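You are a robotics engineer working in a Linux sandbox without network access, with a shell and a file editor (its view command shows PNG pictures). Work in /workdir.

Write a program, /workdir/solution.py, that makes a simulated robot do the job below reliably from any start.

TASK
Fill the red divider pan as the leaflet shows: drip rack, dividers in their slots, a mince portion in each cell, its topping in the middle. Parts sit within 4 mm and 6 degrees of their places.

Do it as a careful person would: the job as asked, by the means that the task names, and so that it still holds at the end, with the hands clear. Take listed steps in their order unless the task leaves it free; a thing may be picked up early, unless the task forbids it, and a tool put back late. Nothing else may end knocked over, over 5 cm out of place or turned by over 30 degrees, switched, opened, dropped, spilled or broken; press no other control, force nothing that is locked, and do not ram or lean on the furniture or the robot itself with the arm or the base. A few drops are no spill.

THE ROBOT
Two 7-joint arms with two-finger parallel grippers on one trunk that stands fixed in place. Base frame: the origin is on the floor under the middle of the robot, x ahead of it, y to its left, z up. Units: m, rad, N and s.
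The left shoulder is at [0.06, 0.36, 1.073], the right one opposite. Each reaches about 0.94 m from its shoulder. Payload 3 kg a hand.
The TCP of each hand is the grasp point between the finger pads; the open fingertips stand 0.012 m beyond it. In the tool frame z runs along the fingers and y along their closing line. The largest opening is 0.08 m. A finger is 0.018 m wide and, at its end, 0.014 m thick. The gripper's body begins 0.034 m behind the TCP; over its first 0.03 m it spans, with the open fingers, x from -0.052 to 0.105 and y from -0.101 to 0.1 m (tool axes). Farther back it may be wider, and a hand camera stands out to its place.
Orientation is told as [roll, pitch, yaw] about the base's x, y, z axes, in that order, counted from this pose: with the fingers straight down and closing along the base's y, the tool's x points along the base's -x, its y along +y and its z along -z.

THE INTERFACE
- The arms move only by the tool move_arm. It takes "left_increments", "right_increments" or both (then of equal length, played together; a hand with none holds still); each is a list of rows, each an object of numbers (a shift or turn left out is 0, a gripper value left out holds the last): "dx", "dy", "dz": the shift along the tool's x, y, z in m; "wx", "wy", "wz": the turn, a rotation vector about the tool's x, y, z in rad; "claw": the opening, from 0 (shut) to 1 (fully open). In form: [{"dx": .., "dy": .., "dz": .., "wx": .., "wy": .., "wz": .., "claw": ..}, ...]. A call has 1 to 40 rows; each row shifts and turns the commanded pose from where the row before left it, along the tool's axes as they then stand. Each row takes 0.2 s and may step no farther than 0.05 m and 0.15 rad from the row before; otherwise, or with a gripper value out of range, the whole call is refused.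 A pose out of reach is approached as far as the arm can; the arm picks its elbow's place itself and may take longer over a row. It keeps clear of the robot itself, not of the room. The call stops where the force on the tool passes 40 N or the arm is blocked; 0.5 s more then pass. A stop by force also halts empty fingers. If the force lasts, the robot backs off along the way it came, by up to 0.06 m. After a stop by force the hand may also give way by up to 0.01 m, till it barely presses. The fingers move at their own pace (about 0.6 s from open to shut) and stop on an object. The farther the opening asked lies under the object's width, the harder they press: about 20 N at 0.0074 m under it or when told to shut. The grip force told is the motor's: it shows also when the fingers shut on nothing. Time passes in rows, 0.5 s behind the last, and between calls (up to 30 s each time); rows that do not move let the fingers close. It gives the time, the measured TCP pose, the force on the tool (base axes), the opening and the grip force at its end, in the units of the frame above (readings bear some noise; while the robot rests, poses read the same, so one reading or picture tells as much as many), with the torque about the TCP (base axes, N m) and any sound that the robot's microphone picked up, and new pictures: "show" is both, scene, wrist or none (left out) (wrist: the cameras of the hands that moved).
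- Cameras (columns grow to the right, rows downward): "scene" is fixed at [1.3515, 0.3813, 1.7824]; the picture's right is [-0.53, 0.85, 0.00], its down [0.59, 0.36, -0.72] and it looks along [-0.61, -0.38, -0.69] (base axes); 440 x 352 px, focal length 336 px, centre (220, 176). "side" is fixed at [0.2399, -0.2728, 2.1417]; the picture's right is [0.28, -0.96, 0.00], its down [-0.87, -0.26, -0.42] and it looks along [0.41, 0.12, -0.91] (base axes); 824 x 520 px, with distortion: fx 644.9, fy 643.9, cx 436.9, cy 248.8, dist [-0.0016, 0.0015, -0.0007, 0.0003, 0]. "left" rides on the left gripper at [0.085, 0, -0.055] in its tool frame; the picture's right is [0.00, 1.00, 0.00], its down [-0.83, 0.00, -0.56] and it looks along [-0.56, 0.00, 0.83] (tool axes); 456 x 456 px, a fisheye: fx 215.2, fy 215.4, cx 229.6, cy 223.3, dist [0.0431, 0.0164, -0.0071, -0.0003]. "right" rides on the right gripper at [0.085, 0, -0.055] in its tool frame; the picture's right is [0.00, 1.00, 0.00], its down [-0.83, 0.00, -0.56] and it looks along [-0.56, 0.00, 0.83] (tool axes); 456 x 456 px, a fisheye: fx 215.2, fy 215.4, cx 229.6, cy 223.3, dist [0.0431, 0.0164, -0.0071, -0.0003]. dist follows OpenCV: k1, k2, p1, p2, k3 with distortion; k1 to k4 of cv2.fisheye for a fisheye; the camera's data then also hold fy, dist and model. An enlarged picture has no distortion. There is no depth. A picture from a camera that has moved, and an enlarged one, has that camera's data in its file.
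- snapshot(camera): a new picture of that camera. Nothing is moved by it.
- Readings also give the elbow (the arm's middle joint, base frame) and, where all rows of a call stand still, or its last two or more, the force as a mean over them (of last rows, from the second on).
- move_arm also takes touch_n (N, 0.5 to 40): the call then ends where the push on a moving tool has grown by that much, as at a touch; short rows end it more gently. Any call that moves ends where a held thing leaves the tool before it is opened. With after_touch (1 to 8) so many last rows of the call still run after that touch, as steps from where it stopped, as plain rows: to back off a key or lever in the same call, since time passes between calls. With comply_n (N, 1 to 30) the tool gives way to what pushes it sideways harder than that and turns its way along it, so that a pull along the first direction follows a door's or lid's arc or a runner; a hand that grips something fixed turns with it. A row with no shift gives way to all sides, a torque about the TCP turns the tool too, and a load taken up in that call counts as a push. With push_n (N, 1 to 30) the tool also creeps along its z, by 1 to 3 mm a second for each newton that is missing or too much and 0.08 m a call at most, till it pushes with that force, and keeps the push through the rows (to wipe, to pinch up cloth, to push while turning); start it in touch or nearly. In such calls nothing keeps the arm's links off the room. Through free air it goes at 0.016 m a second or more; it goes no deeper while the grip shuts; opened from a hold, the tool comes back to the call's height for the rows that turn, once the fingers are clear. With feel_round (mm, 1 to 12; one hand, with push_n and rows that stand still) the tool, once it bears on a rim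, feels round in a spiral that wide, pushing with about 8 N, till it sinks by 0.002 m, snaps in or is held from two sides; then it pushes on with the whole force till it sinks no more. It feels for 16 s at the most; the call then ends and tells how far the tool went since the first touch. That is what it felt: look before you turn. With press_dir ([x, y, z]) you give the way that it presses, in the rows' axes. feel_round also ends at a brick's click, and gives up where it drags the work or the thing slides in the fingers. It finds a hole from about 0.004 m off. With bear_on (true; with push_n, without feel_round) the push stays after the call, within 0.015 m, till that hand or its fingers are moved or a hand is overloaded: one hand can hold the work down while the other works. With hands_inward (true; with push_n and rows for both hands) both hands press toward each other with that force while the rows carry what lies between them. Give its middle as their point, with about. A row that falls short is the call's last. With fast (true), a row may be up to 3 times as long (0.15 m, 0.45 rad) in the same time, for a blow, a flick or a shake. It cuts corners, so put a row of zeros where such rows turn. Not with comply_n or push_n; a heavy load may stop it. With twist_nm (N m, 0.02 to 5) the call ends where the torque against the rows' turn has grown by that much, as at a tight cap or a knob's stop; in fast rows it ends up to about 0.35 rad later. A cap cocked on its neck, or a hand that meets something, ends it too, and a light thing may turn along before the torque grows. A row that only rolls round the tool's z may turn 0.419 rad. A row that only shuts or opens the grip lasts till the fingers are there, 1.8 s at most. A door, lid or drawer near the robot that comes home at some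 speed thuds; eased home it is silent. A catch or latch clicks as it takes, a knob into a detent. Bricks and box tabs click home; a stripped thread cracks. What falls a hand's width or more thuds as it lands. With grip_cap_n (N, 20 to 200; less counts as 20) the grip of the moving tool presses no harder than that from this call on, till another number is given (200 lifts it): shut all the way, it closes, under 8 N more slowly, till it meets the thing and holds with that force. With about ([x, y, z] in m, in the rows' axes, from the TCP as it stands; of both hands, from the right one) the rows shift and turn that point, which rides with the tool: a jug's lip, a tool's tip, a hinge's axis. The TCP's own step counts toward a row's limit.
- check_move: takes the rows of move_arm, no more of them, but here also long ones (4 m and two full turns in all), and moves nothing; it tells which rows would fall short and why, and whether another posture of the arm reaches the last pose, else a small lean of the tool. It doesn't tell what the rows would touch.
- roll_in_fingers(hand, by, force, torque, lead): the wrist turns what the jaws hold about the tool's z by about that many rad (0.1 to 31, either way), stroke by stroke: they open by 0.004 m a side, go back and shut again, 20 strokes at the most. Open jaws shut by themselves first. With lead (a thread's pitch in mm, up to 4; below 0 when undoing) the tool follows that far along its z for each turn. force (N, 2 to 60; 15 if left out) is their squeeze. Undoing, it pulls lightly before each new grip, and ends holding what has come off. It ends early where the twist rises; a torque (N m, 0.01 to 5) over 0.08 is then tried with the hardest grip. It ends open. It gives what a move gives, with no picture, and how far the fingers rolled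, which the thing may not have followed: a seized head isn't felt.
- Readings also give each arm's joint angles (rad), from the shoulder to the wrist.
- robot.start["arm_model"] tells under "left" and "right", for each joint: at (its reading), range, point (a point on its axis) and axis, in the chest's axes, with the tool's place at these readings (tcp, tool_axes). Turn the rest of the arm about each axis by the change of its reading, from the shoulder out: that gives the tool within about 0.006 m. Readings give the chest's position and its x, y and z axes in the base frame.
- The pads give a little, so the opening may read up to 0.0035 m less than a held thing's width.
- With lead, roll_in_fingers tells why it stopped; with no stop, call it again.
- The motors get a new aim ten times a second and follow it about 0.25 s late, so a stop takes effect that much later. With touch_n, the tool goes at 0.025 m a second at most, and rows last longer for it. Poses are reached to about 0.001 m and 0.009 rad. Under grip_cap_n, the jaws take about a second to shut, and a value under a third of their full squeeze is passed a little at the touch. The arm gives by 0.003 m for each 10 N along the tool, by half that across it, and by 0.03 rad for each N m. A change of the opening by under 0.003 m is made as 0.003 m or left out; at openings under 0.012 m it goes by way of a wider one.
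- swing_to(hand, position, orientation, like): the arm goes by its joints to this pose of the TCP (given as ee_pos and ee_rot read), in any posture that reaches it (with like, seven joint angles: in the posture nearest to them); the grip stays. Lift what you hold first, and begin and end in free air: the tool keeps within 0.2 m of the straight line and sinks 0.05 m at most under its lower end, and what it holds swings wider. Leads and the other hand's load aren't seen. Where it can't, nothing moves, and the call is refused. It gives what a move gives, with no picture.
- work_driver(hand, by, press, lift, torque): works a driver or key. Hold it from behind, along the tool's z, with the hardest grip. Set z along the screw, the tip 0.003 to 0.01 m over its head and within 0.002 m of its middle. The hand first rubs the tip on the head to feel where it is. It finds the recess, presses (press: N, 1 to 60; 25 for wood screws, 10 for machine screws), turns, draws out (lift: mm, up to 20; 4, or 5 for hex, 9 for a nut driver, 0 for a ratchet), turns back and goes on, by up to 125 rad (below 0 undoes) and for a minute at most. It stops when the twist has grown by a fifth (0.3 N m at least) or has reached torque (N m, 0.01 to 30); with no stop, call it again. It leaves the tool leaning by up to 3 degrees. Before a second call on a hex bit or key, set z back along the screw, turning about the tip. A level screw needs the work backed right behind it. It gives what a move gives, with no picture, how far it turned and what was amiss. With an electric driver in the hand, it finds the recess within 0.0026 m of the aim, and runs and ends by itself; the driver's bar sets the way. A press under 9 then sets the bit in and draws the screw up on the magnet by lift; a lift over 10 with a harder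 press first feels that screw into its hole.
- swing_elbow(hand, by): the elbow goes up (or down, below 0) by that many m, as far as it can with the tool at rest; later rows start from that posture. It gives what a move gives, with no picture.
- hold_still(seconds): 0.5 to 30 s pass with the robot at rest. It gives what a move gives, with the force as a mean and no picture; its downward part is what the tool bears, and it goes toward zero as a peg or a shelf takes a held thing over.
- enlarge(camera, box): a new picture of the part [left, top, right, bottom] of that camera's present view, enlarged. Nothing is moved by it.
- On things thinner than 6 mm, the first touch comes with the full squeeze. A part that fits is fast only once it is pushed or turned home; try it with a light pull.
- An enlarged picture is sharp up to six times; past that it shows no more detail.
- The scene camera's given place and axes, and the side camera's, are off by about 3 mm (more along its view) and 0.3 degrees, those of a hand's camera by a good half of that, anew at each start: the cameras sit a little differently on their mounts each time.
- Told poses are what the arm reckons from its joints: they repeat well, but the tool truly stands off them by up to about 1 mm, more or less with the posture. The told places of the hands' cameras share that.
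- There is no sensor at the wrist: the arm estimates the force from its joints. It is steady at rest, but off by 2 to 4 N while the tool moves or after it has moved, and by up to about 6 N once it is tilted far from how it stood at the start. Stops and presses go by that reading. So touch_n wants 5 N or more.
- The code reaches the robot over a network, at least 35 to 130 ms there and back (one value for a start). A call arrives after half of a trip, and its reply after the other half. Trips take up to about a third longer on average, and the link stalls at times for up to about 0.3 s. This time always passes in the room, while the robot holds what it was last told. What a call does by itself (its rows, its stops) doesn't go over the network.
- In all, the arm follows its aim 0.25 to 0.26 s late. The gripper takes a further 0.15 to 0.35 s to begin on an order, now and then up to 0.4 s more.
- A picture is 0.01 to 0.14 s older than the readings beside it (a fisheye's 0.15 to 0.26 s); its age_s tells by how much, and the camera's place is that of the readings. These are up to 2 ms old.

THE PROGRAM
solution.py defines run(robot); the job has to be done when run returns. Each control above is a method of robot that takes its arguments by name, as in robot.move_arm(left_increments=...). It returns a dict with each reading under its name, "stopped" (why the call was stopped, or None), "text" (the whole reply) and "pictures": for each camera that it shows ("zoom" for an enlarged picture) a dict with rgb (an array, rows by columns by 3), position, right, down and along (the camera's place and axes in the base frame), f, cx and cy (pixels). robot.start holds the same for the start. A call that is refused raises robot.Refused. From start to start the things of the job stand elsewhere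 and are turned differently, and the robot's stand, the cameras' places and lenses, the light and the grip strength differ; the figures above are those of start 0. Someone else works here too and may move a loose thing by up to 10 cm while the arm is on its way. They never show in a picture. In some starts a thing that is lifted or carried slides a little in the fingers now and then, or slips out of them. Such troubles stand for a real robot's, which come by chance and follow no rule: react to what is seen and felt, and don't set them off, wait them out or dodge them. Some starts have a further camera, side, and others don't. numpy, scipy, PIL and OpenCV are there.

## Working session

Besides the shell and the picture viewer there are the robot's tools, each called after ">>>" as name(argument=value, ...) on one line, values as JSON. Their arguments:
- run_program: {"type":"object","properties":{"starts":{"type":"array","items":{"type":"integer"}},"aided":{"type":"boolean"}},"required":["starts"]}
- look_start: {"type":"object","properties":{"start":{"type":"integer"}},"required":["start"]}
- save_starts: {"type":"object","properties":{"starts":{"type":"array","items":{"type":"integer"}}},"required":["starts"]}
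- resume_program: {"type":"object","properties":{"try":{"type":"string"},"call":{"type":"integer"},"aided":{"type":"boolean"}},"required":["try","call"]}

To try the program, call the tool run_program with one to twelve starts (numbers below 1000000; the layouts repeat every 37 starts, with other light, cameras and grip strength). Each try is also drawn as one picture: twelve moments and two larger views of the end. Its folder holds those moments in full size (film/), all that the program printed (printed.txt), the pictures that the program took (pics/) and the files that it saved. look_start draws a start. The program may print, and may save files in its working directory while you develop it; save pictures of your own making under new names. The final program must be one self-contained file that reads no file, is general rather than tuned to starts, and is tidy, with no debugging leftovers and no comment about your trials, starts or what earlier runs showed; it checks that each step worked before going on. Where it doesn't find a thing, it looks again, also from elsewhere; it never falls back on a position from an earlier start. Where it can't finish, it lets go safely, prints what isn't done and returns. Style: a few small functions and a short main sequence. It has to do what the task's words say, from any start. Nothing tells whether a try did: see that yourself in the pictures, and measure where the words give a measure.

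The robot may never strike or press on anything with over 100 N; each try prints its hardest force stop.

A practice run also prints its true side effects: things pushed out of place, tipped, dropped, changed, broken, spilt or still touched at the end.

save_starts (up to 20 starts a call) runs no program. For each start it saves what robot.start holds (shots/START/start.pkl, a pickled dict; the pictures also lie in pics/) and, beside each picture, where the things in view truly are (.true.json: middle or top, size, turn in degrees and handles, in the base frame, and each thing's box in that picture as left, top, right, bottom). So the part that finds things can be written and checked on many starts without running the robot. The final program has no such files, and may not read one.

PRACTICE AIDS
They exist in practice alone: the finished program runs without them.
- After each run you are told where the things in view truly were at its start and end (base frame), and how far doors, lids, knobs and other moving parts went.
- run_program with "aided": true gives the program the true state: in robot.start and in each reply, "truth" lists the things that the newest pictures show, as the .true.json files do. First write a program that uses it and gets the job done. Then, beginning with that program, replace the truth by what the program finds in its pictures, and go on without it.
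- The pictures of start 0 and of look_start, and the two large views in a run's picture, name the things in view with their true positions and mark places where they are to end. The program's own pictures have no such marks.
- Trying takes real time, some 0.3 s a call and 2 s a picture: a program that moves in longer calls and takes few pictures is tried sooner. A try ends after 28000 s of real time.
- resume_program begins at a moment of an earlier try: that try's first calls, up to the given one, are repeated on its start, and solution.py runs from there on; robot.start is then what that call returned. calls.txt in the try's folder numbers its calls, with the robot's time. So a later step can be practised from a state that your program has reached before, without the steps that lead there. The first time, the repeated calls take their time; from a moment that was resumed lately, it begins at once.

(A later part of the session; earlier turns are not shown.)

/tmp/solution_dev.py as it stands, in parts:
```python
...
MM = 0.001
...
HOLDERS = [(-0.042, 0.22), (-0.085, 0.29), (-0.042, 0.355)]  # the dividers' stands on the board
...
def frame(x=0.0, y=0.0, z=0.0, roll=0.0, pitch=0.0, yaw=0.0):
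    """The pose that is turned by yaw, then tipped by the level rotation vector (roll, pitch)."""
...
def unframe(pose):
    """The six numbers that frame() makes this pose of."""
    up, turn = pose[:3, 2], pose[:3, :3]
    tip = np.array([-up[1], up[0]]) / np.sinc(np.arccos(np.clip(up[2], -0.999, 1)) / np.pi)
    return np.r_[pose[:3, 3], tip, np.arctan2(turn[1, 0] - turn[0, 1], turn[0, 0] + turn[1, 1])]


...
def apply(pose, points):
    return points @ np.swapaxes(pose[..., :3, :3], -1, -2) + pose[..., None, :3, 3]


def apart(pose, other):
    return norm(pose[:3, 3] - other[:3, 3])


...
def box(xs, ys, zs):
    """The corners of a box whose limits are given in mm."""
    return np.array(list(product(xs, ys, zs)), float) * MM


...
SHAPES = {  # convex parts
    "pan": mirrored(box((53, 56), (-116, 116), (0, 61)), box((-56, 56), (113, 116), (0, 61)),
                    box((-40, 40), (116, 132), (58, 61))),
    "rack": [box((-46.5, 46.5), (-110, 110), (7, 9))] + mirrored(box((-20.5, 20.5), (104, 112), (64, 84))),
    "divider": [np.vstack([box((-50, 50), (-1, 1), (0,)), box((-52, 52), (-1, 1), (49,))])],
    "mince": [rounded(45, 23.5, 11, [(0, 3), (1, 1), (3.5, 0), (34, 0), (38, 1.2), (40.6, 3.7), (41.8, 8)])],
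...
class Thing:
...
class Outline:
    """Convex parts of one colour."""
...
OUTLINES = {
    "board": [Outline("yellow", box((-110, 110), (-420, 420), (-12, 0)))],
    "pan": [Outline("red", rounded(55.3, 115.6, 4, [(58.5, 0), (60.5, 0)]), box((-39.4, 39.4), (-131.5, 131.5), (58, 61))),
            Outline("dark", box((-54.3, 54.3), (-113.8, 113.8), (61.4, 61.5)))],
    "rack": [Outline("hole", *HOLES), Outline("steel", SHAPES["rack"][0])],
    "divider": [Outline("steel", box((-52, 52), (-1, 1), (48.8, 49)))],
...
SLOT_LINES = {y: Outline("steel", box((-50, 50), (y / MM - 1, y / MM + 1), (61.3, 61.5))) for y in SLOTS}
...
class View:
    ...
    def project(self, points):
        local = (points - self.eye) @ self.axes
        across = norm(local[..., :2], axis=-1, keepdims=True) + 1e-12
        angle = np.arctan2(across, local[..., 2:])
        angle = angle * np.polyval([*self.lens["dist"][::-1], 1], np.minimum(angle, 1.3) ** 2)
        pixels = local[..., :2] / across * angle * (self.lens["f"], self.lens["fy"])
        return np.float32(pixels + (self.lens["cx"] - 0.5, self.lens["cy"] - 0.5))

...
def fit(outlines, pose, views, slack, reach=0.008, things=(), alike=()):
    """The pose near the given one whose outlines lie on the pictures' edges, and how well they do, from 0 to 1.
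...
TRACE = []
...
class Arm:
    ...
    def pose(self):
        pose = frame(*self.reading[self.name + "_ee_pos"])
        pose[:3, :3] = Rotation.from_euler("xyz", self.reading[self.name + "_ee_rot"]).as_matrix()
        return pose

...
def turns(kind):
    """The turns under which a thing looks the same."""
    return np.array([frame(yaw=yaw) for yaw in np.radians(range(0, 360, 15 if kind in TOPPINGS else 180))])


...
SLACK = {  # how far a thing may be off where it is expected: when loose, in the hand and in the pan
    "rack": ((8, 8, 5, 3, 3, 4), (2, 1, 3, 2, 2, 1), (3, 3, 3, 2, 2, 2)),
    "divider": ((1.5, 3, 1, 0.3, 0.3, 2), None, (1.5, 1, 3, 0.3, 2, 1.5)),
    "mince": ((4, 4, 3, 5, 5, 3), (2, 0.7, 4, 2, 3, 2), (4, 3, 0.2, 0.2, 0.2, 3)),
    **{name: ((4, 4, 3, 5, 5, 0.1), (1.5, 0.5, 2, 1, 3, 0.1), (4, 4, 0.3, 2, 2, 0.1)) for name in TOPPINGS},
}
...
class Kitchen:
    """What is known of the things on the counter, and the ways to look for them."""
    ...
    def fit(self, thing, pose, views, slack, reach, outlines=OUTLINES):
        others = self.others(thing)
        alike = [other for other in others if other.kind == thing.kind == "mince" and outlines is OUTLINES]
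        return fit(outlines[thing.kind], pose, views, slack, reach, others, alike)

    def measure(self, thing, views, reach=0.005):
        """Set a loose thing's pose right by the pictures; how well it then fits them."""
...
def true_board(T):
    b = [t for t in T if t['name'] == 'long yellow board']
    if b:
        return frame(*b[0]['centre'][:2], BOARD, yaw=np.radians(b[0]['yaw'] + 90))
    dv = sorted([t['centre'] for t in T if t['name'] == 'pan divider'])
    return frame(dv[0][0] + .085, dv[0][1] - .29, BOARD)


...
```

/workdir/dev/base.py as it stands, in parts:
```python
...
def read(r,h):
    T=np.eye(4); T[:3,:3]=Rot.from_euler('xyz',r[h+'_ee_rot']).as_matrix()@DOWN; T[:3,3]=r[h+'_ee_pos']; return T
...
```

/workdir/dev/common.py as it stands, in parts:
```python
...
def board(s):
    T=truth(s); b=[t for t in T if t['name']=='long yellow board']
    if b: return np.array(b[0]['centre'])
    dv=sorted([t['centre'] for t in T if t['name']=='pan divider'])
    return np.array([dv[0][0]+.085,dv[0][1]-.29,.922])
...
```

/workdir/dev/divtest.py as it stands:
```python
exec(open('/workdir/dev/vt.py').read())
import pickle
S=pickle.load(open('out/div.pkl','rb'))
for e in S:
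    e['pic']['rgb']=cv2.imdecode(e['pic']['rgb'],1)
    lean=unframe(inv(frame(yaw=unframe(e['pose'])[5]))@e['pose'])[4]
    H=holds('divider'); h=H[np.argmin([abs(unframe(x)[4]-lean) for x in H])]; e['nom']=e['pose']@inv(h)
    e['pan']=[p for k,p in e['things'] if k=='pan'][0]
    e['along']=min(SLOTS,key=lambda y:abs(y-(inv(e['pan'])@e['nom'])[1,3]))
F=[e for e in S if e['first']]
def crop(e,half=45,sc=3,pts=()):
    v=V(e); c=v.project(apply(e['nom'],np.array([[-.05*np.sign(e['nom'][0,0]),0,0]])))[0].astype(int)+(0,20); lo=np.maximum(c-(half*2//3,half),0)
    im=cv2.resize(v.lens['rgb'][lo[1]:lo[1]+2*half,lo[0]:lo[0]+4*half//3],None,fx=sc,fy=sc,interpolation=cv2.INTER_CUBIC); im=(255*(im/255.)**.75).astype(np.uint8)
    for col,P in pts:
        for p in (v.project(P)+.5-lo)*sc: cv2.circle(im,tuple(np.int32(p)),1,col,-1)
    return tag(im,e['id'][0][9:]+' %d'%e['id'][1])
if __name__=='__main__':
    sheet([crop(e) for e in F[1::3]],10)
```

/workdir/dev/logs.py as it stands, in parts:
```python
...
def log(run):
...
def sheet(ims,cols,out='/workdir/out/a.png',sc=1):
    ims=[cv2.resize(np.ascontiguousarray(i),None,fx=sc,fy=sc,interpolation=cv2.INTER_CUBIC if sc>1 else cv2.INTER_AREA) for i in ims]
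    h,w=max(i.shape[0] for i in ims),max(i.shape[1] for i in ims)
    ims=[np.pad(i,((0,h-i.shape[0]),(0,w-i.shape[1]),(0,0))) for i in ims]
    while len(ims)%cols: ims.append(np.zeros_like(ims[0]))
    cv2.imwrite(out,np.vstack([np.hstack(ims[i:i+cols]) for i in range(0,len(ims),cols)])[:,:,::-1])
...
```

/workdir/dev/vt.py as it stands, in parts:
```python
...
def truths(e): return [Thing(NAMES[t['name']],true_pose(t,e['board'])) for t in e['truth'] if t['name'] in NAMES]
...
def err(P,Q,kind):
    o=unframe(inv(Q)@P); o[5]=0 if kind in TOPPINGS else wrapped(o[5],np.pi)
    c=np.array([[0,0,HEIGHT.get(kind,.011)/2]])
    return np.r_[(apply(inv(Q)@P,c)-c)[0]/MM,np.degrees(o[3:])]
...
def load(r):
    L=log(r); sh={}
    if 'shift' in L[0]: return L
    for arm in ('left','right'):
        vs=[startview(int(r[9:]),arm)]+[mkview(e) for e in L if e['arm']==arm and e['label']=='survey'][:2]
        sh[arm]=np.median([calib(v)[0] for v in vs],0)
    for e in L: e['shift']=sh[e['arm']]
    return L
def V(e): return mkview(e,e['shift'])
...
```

View /workdir/out/a.png

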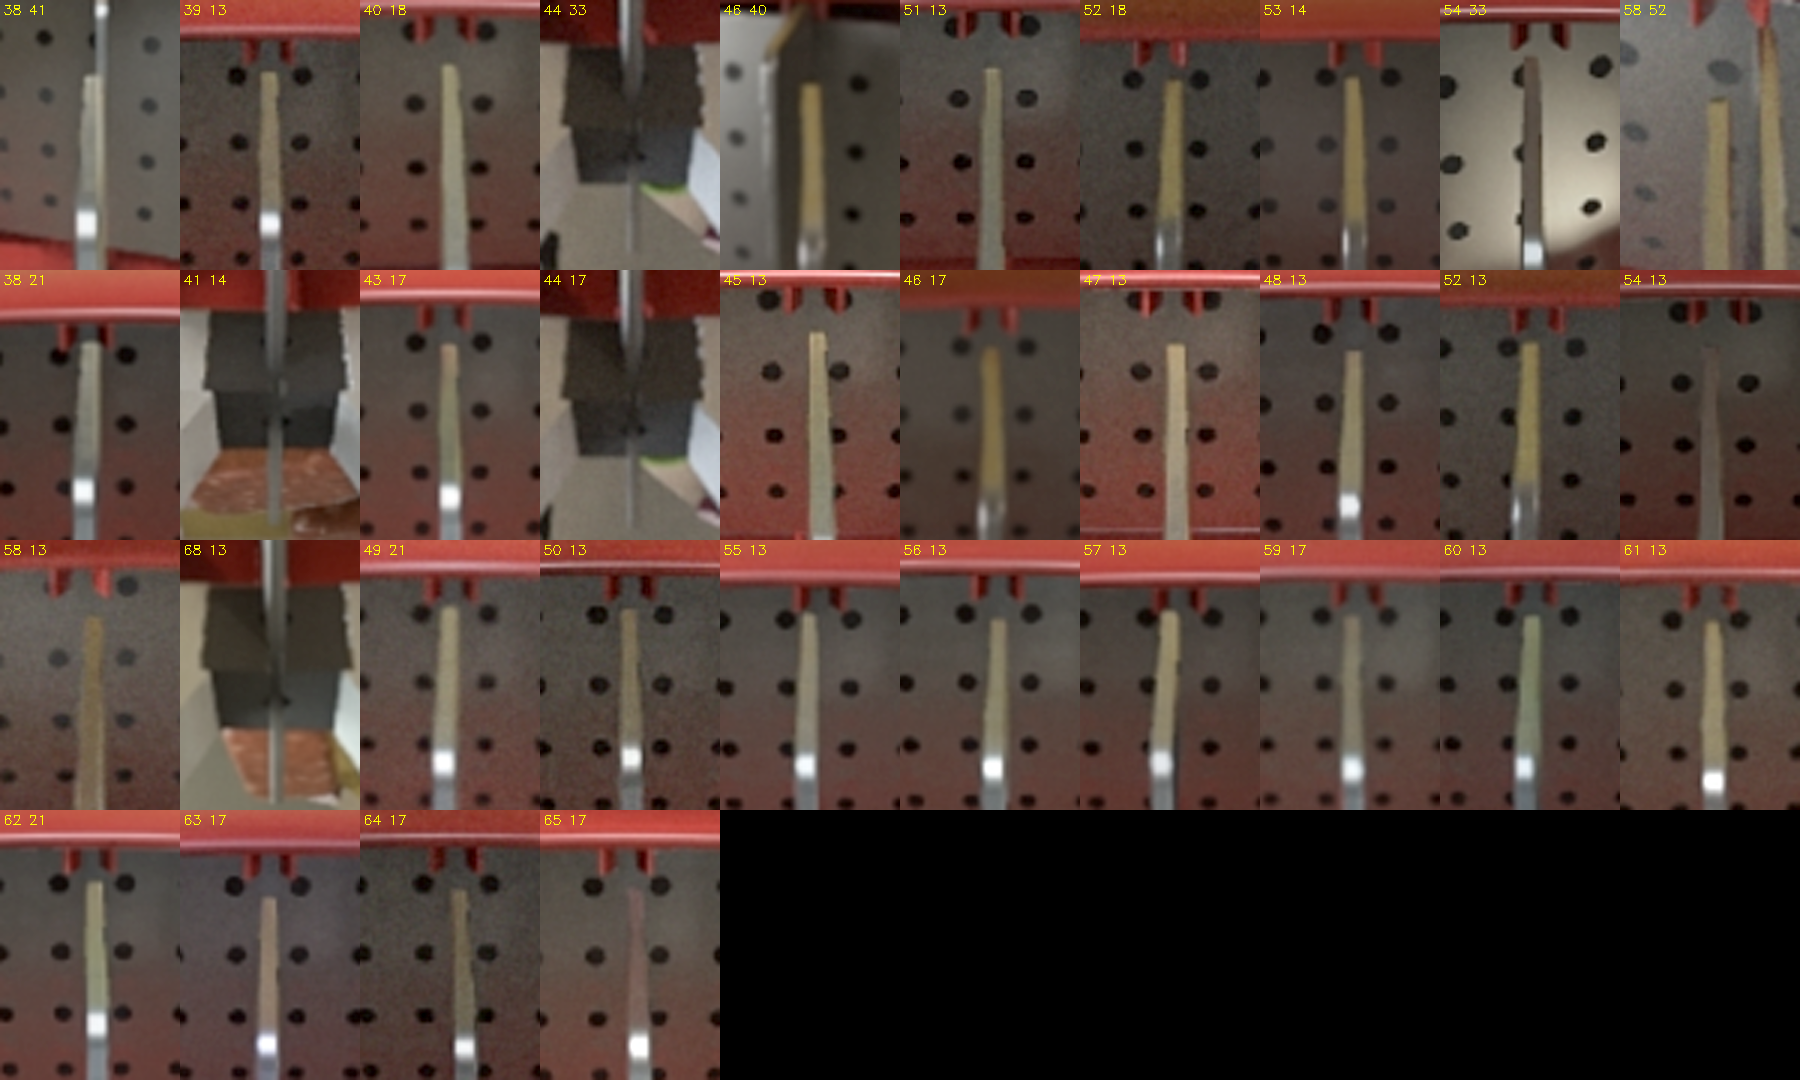

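```bash
cd /workdir; cat > /tmp/a.py <<'E'
__name__='x'
exec(open('/workdir/dev/divtest.py').read())
EDGE=[Outline('bright',*SHAPES['divider'])]
def ribs(y,x0=48.5,yi=2.3,yo=4.5,z=60):
    return Outline('red',*[box((sx*x0,sx*53),(y/MM+s*yi,y/MM+s*yo),(z-.1,z)) for s in (1,-1) for sx in (-1,)])
ims=[]
for e in F[3::8]:
    v=V(e); held=Thing('divider',e['nom'])
    slots=[SLOT_LINES[k[1]] for k in e['placed'] if k[0]=='divider']; inside=[Thing(k[0],p) for k,p in e['placed'].items() if k[0]!='divider']
    pan,q=fit(slots+OUTLINES['pan'],e['pan'],[v],(3,3,1,.2,.2,1.5),.003,inside+[held])
    s=np.sign(pan[0,0]*e['pose'][0,0]); pan=pan@frame(yaw=np.pi*(s<0)); y=e['along']*s
    pts=[((0,255,255),apply(pan,np.vstack(ribs(y).parts))),((0,255,0),apply(e['nom'],SHAPES['divider'][0]))]
    c=v.project(apply(e['nom'],np.array([[-.05,0,0]])))[0].astype(int)+(0,-5); lo=np.maximum(c-(20,22),0); sc=9
    im=cv2.resize(v.lens['rgb'][lo[1]:lo[1]+44,lo[0]:lo[0]+40],None,fx=sc,fy=sc,interpolation=cv2.INTER_CUBIC); im=(255*(im/255.)**.75).astype(np.uint8)
    for col,P in pts:
        for p in (v.project(P)+.5-lo)*sc: cv2.circle(im,tuple(np.int32(p)),2,col,-1)
    tp=max(e['truepan']@turns('mince'),key=lambda P:np.trace(P.T@pan))
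    rel=(inv(tp)@e['true'])[:2,3]-(inv(pan)@e['nom'])[:2,3]
    ims.append(tag(im,'%s %d %.1f %.1f'%(e['id'][0][9:],e['id'][1],*rel/MM)))
sheet(ims,5)
E
python /tmp/a.py
```

```text
(no output)
```

View /workdir/out/a.png

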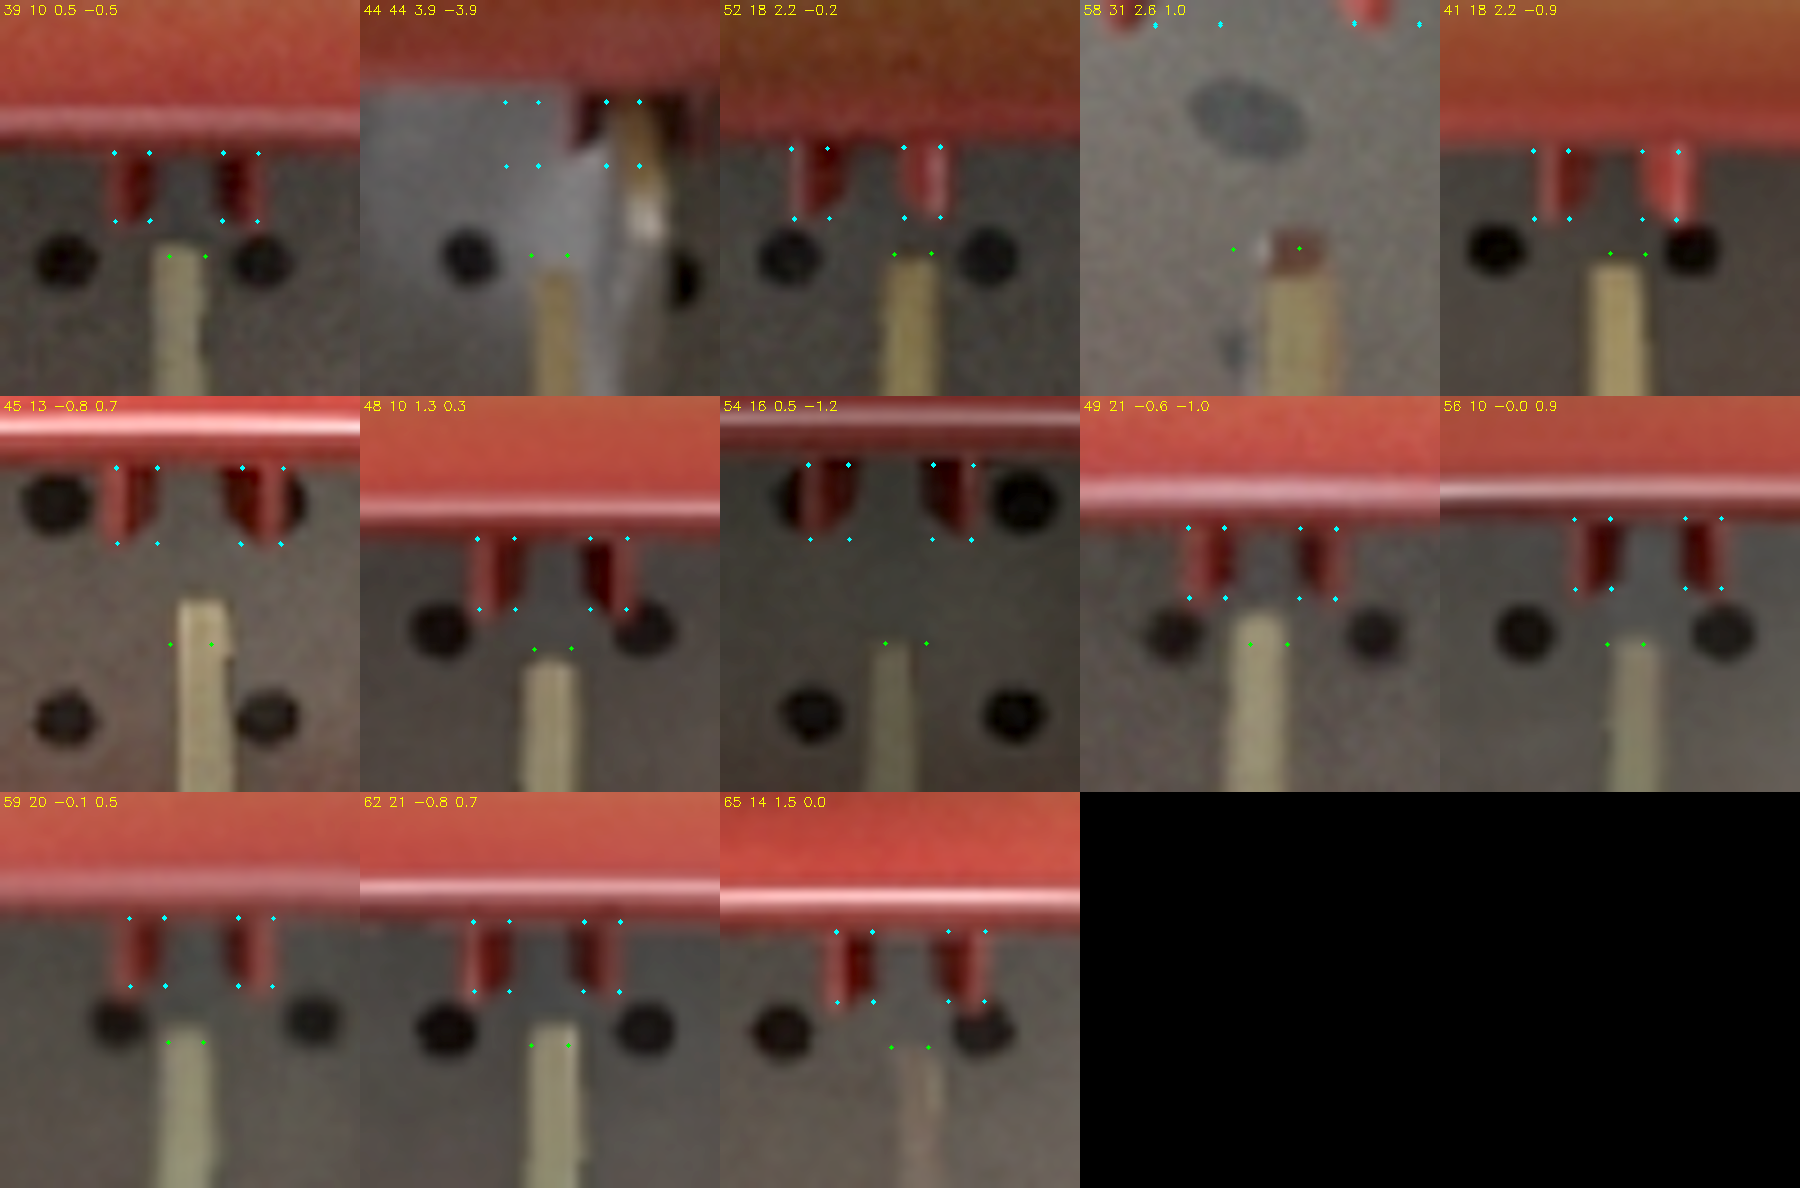

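```bash
cd /workdir; cat runs/019*/notes.txt runs/021*/notes.txt | grep -E "^[0-9]+ (pan|PAN) " | awk '{print $4}' | grep -v None | sort -n | uniq -c | head -24 | tr '\n' ';'; echo; grep -E "^[0-9]+ (pan|PAN) \w+ 0\.[0-5]" runs/019*/notes.txt runs/021*/notes.txt | grep -v start57 | cut -c1-140 | head -30; grep -E "PAN False" runs/019*/notes.txt runs/021*/notes.txt | cut -c1-140; grep -h BLOCKED runs/019*/notes.txt runs/021*/notes.txt | awk '{print $3}' | sort | uniq -c; grep -E "BLOCKED (egg|oni|gre|ora|min)" runs/019*/notes.txt runs/021*/notes.txt | grep -v start57
```

```text
      1 0.42;      2 0.44;      3 0.45;      1 0.46;      1 0.62;      1 0.63;      2 0.64;      4 0.65;      4 0.66;      9 0.67;      6 0.68;      9 0.69;      9 0.7;     13 0.71;     18 0.72;     28 0.73;     19 0.74;     18 0.75;     25 0.76;     16 0.77;      8 0.78;      8 0.79;     10 0.8;      6 0.81;
runs/019_start44/notes.txt:517 PAN False None [1.32, 2.87] err[1.2, 2.1, 0.0] tilt 0/0 yaw -0.3
runs/019_start48/notes.txt:596 PAN False None [1.37, -2.5] err[0.2, -1.1, 0.0] tilt 0/0 yaw 0.5
runs/021_start57/notes.txt:371 PAN False None [-3.22, 35.38] err[-0.4, 0.1, 0.0] tilt 0/0 yaw 0.6
runs/021_start57/notes.txt:385 PAN False None [6.6, 32.24] err[0.2, 0.4, 0.0] tilt 0/0 yaw -0.1
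runs/021_start64/notes.txt:442 PAN False None [-3.13, -1.57] err[-3.3, -1.0, 0.0] tilt 0/0 yaw 0.0
runs/021_start65/notes.txt:359 PAN False None [-2.53, 2.89] err[-1.4, 3.5, 0.0] tilt 0/0 yaw 0.2
     36 divider
     12 mince
```

```bash
cd /workdir; head -1 runs/021_start62/stops.txt | cut -c1-700; grep -h "passed its" runs/0*/notes.txt | cut -c1-120; grep -l "passed its" runs/0*/notes.txt; head -12 runs/021_start62/notes.txt; cat > /tmp/a.py <<'E'
exec(open('/workdir/dev/vt.py').read())
L=load('021_start62')
for i,e in enumerate(L[:15]): print(i,e['label'],e['arm'],round(e['t']),unframe(e['pose'])[:3]*1000,np.degrees(unframe(e['pose'])[3:]))
print(unframe(L[5]['board']))
E
python /tmp/a.py
```

```text
60.6 {'dx': -0.0, 'dy': 0.0, 'dz': -0.0, 'wx': 1.1900702962318023e-19, 'wy': -2.939620984292176e-18, 'wz': 4.0537871386720316e-16, 'claw': 1.0} {} stopped in row 15 (left hand): the force on the tool passed its limit at 50 N (the readings are from after the stop) (hand on the other arm); the commanded pose is now the measured one
take failed stopped in row 1 (left hand): the force on the tool passed its limit at 44 N (the readings are from after th
61 STOP  the force on the tool passed its  [496.6, 265.8, 1135.4] 80.0 0.1
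593 STOP  the force on the tool passed its  [478.2, -218.5, 1144.0] 80.0 0.1
runs/011_start3/notes.txt
runs/021_start62/notes.txt
24 SURVEY 5 missing ['divider', 'divider', 'divider']
24    orange pepper err[0.1, 0.6, -2.8] tilt 42/34 yaw 0.0
61 STOP  the force on the tool passed its  [496.6, 265.8, 1135.4] 80.0 0.1
62 SURVEY 9 missing ['divider', 'divider', 'divider']
62    orange pepper err[0.7, 0.0, -0.7] tilt 43/34 yaw 0.0
101 SURVEY 13 missing []
101    orange pepper err[0.5, -1.6, -1.4] tilt 41/34 yaw 0.0
120 pre 14 rack 0.91 err[-0.4, -0.3, -0.7] tilt 1/0 yaw -0.2
124 pinch left 7.8 37.0 lean [-0.0, 1.0, -0.0]
130 held 15 0.8 [0.6, -0.6, -0.5] [-0.0, -0.0, -0.0] err[-0.9, 0.2, -0.6] tilt 0/1 yaw -0.7
130 pan True 0.7 [0.59, 0.91] err[-0.3, 0.2, 0.0] tilt 0/0 yaw 0.1
145 PUT 16 rack 0 0.86 [0.3, 0.5, -1.6] [0.0, -0.0, 0.0] true [0.0, 0.0, 0.0] 0 0
0 find_board left 0 [ 546.3  167.  1262.9] [ 0.    0.11 -0.11]
1 find_board right 0 [ 608.4 -263.5 1207.7] [-0.11 -0.12  0.29]
2 survey left 8 [ 615.6  426.1 1144.2] [-12.03  12.28  44.79]
3 survey left 12 [ 635.8  170.4 1145.3] [-0.29 17.19  0.59]
4 survey left 16 [ 615.3   -4.3 1143.4] [-11.85  12.05  44.9 ]
5 survey right 24 [ 634.7 -261.3 1144.6] [ 0.26 17.53 -0.31]
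6 survey right 47 [ 589.2 -299.4 1144.3] [-0.03 16.9  -0.27]
7 survey right 52 [ 571.  -44. 1145.] [-11.89  12.26  45.05]
8 survey right 57 [ 479.5  176.9 1143. ] [-12.56 -12.15 134.94]
9 survey right 62 [ 496.9  266.5 1136. ] [   7.06   -5.23 -151.46]
10 survey right 82 [ 539.9 -218.3 1144.1] [ -0.03 -17.19 179.91]
11 survey right 86 [ 540.8   -9.3 1144.9] [  0.03 -17.19 179.92]
12 survey right 90 [ 540.4  211.6 1143.4] [ -0.3  -17.47 179.76]
13 survey left 101 [ 666.5  393.4 1160.5] [ 2.07 13.55 -5.87]
14 approach left 120 [ 614.1  250.6 1045.2] [-0.11 -0.29 -0.  ]
[ 0.57  0.06  0.92 -0.    0.    0.  ]
```

View /workdir/runs/021_start62/film.png

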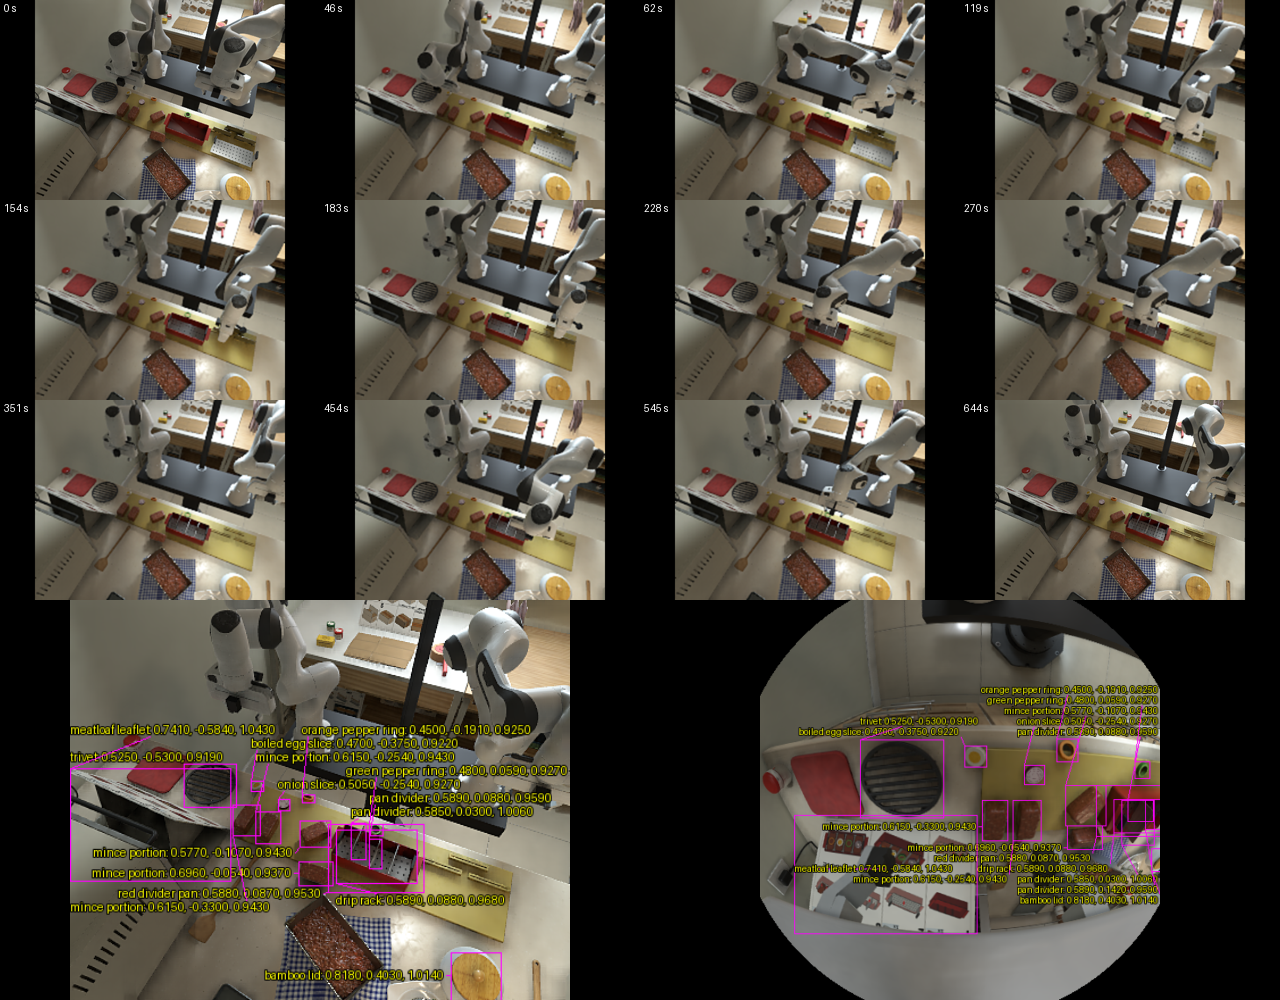

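```bash
cd /workdir; cat > /tmp/a.py <<'E'
exec(open('/workdir/dev/vt.py').read())
import glob,pickle
R=[]
for d in sorted(glob.glob('runs/0[12]*_start*/log.pks')):
    h=open(d,'rb')
    while h.peek(1):
        e=pickle.load(h)
        if e['label']=='find_board': continue
        s=1 if e['arm']=='left' else -1; p=e['pose'][:2,3]+.1*e['pose'][:2,2]
        R.append((norm(p-(.42,-.4*s)),norm(p-(.36,-.48*s)),d[5:16],e['label'],e['arm'],p.round(2)))
R.sort(key=lambda r:r[0])
for r in R[:16]: print('%.3f %.3f'%r[:2],*r[2:])
print([('%.2f'%r[1],r[2][9:]) for r in R if r[3] in('put','approach')][:12])
L=load('021_start62'); k=Kitchen.__new__(Kitchen); k.loose=[];k.placed={};k.pan=None
for a,b in ((2,6),(6,10),(10,14)):
    views=[V(e) for e in L[a:b]]; k.board=L[b]['board']; tb=true_board(L[a]['truth']+L[a+1]['truth']+L[b-1]['truth'])
    print('board',unframe(k.board)*1000,unframe(tb)*1000)
    for x,y in HOLDERS:
        d=Thing('divider',k.board@frame(x,y,yaw=np.pi/2)); print(round(k.measure(d,sorted(views,key=lambda v:norm(v.eye-d.pose[:3,3]))[:2],.003),2),d.pose[:2,3]*1000)
print([t['centre'] for t in L[2]['truth'] if t['name']=='pan divider'])
sheet([L[i]['pic']['rgb'] for i in (2,3,13)],3)
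E
python /tmp/a.py
```

```text
0.151 0.238 018_start53 approach left [ 0.42 -0.25]
0.152 0.250 018_start41 survey left [ 0.48 -0.26]
0.153 0.249 018_start41 survey left [ 0.47 -0.25]
0.153 0.251 019_start41 survey left [ 0.48 -0.26]
0.153 0.250 018_start41 survey left [ 0.47 -0.25]
0.154 0.250 018_start41 survey left [ 0.47 -0.25]
0.154 0.252 018_start41 survey left [ 0.48 -0.26]
0.154 0.251 021_start62 survey left [ 0.47 -0.25]
0.154 0.252 018_start41 survey left [ 0.48 -0.26]
0.155 0.252 018_start41 survey left [ 0.47 -0.26]
0.156 0.253 018_start41 survey left [ 0.48 -0.25]
0.156 0.254 021_start62 survey left [ 0.48 -0.25]
0.156 0.254 021_start62 survey left [ 0.48 -0.25]
0.161 0.259 021_start62 survey right [0.49 0.25]
0.168 0.268 019_start41 approach left [ 0.5  -0.25]
0.177 0.270 021_start62 survey left [ 0.45 -0.23]
[('0.24', '53'), ('0.27', '41'), ('0.28', '41'), ('0.33', '56'), ('0.33', '48'), ('0.34', '60'), ('0.34', '43'), ('0.36', '40'), ('0.36', '5/'), ('0.37', '68'), ('0.37', '45'), ('0.38', '65')]
board [565.5   60.48 922.    -0.     0.    -2.62] [565.  60. 922.  -0.   0.   0.]
0.84 [522.34 279.72]
0.51 [480.26 350.71]
0.7 [523.17 415.58]
board [565.51  61.31 922.    -0.     0.    -0.56] [565.  60. 922.  -0.   0.   0.]
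0.88 [521.74 280.73]
0.52 [479.49 350.92]
0.67 [522.14 416.2 ]
board [565.07  59.64 922.    -0.     0.     2.42] [565.  60. 922.  -0.   0.   0.]
0.85 [522.03 279.12]
0.59 [479.59 349.44]
0.79 [522.75 414.79]
[[0.523, 0.415, 0.946], [0.523, 0.28, 0.946], [0.48, 0.35, 0.946]]
```

View /workdir/out/a.png

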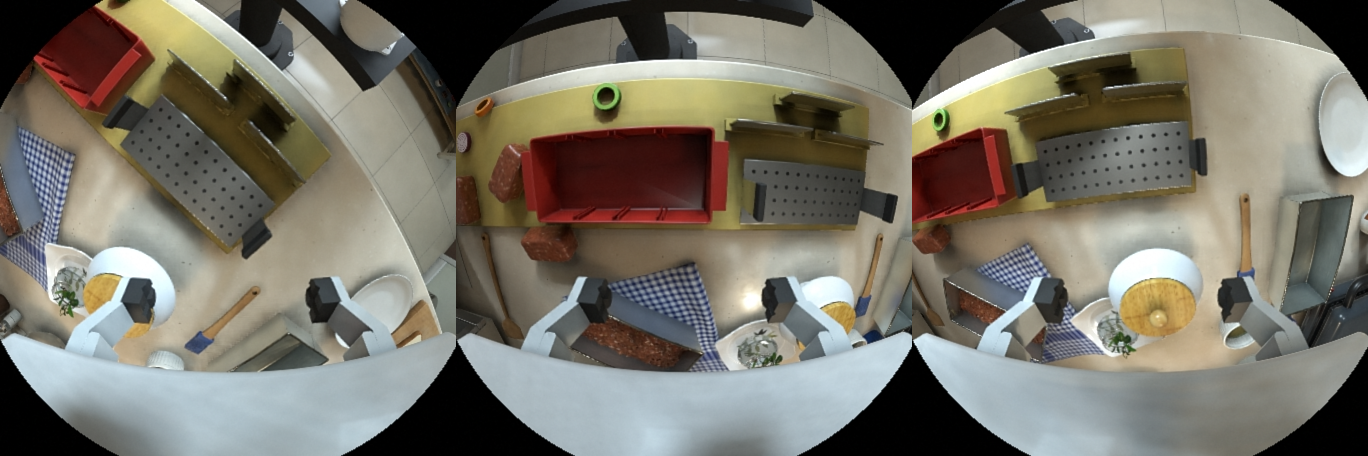

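```bash
cd /workdir; cat > dev/holdertest.py <<'E'
exec(open('/workdir/dev/vt.py').read())
import glob,pickle
top=OUTLINES['divider'][0].parts
VAR={'steel':OUTLINES['divider'],'bright':[Outline('bright',*top)],'both':[Outline('bright',*top),Outline('steel',*top)],
     'top+dark':[Outline('dark',*SHAPES['divider']),Outline('steel',*top)]}
R={k:[] for k in VAR}
for d in sorted(glob.glob('runs/0[12]*_start*')):
    r=d[5:]
    if int(r[:3])<18 or not glob.glob(d+'/log.pks'): continue
    L=load(r); i=0; n=0
    while i<len(L)-4 and n<4:
        if all(e['label']=='survey' for e in L[i:i+4]):
            views=[V(e) for e in L[i:i+4]]; board=L[i+4]['board']; T=[t for e in L[i:i+4] for t in truths(e)]
            things=[t for t in T if t.kind=='pan'][:1]
            for x,y in HOLDERS:
                P=board@frame(x,y,yaw=np.pi/2); full=[t for t in T if t.kind=='divider' and apart(t.pose,P)<.01]
                vs=sorted(views,key=lambda v:norm(v.eye-P[:3,3]))[:2]
                for k,o in VAR.items():
                    TRACE.clear(); Q,q=fit(o,P,vs,SLACK['divider'][0],.003,things); R[k].append((bool(full),q,*(err(Q,full[0].pose,'divider')[:3] if full else (0,0,0))))
            i+=4; n+=1
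        else: i+=1
for k,r in R.items():
    r=np.array(r); f=r[:,0]>0; print(k,f.sum(),(~f).sum(),'full',np.percentile(r[f,1],[0,1,5,50]),'empty',np.percentile(r[~f,1],[50,95,99,100]),r[f,2:].mean(0),r[f,2:].std(0))
E
python dev/holdertest.py
```

```text
steel 215 61 full [0.44 0.49 0.52 0.69] empty [0.26 0.55 0.55 0.55] [-0.34 -0.29  0.48] [0.94 0.65 0.12]
bright 215 61 full [0.5  0.53 0.56 0.65] empty [0.54 0.69 0.71 0.72] [-0.42 -0.31  0.5 ] [0.99 0.63 0.1 ]
both 215 61 full [0.5  0.53 0.56 0.68] empty [0.4  0.45 0.49 0.49] [-0.24 -0.31  0.45] [1.01 0.63 0.2 ]
top+dark 215 61 full [0.45 0.48 0.52 0.61] empty [0.44 0.6  0.62 0.62] [-0.2   0.43  0.36] [0.91 0.7  0.22]
```

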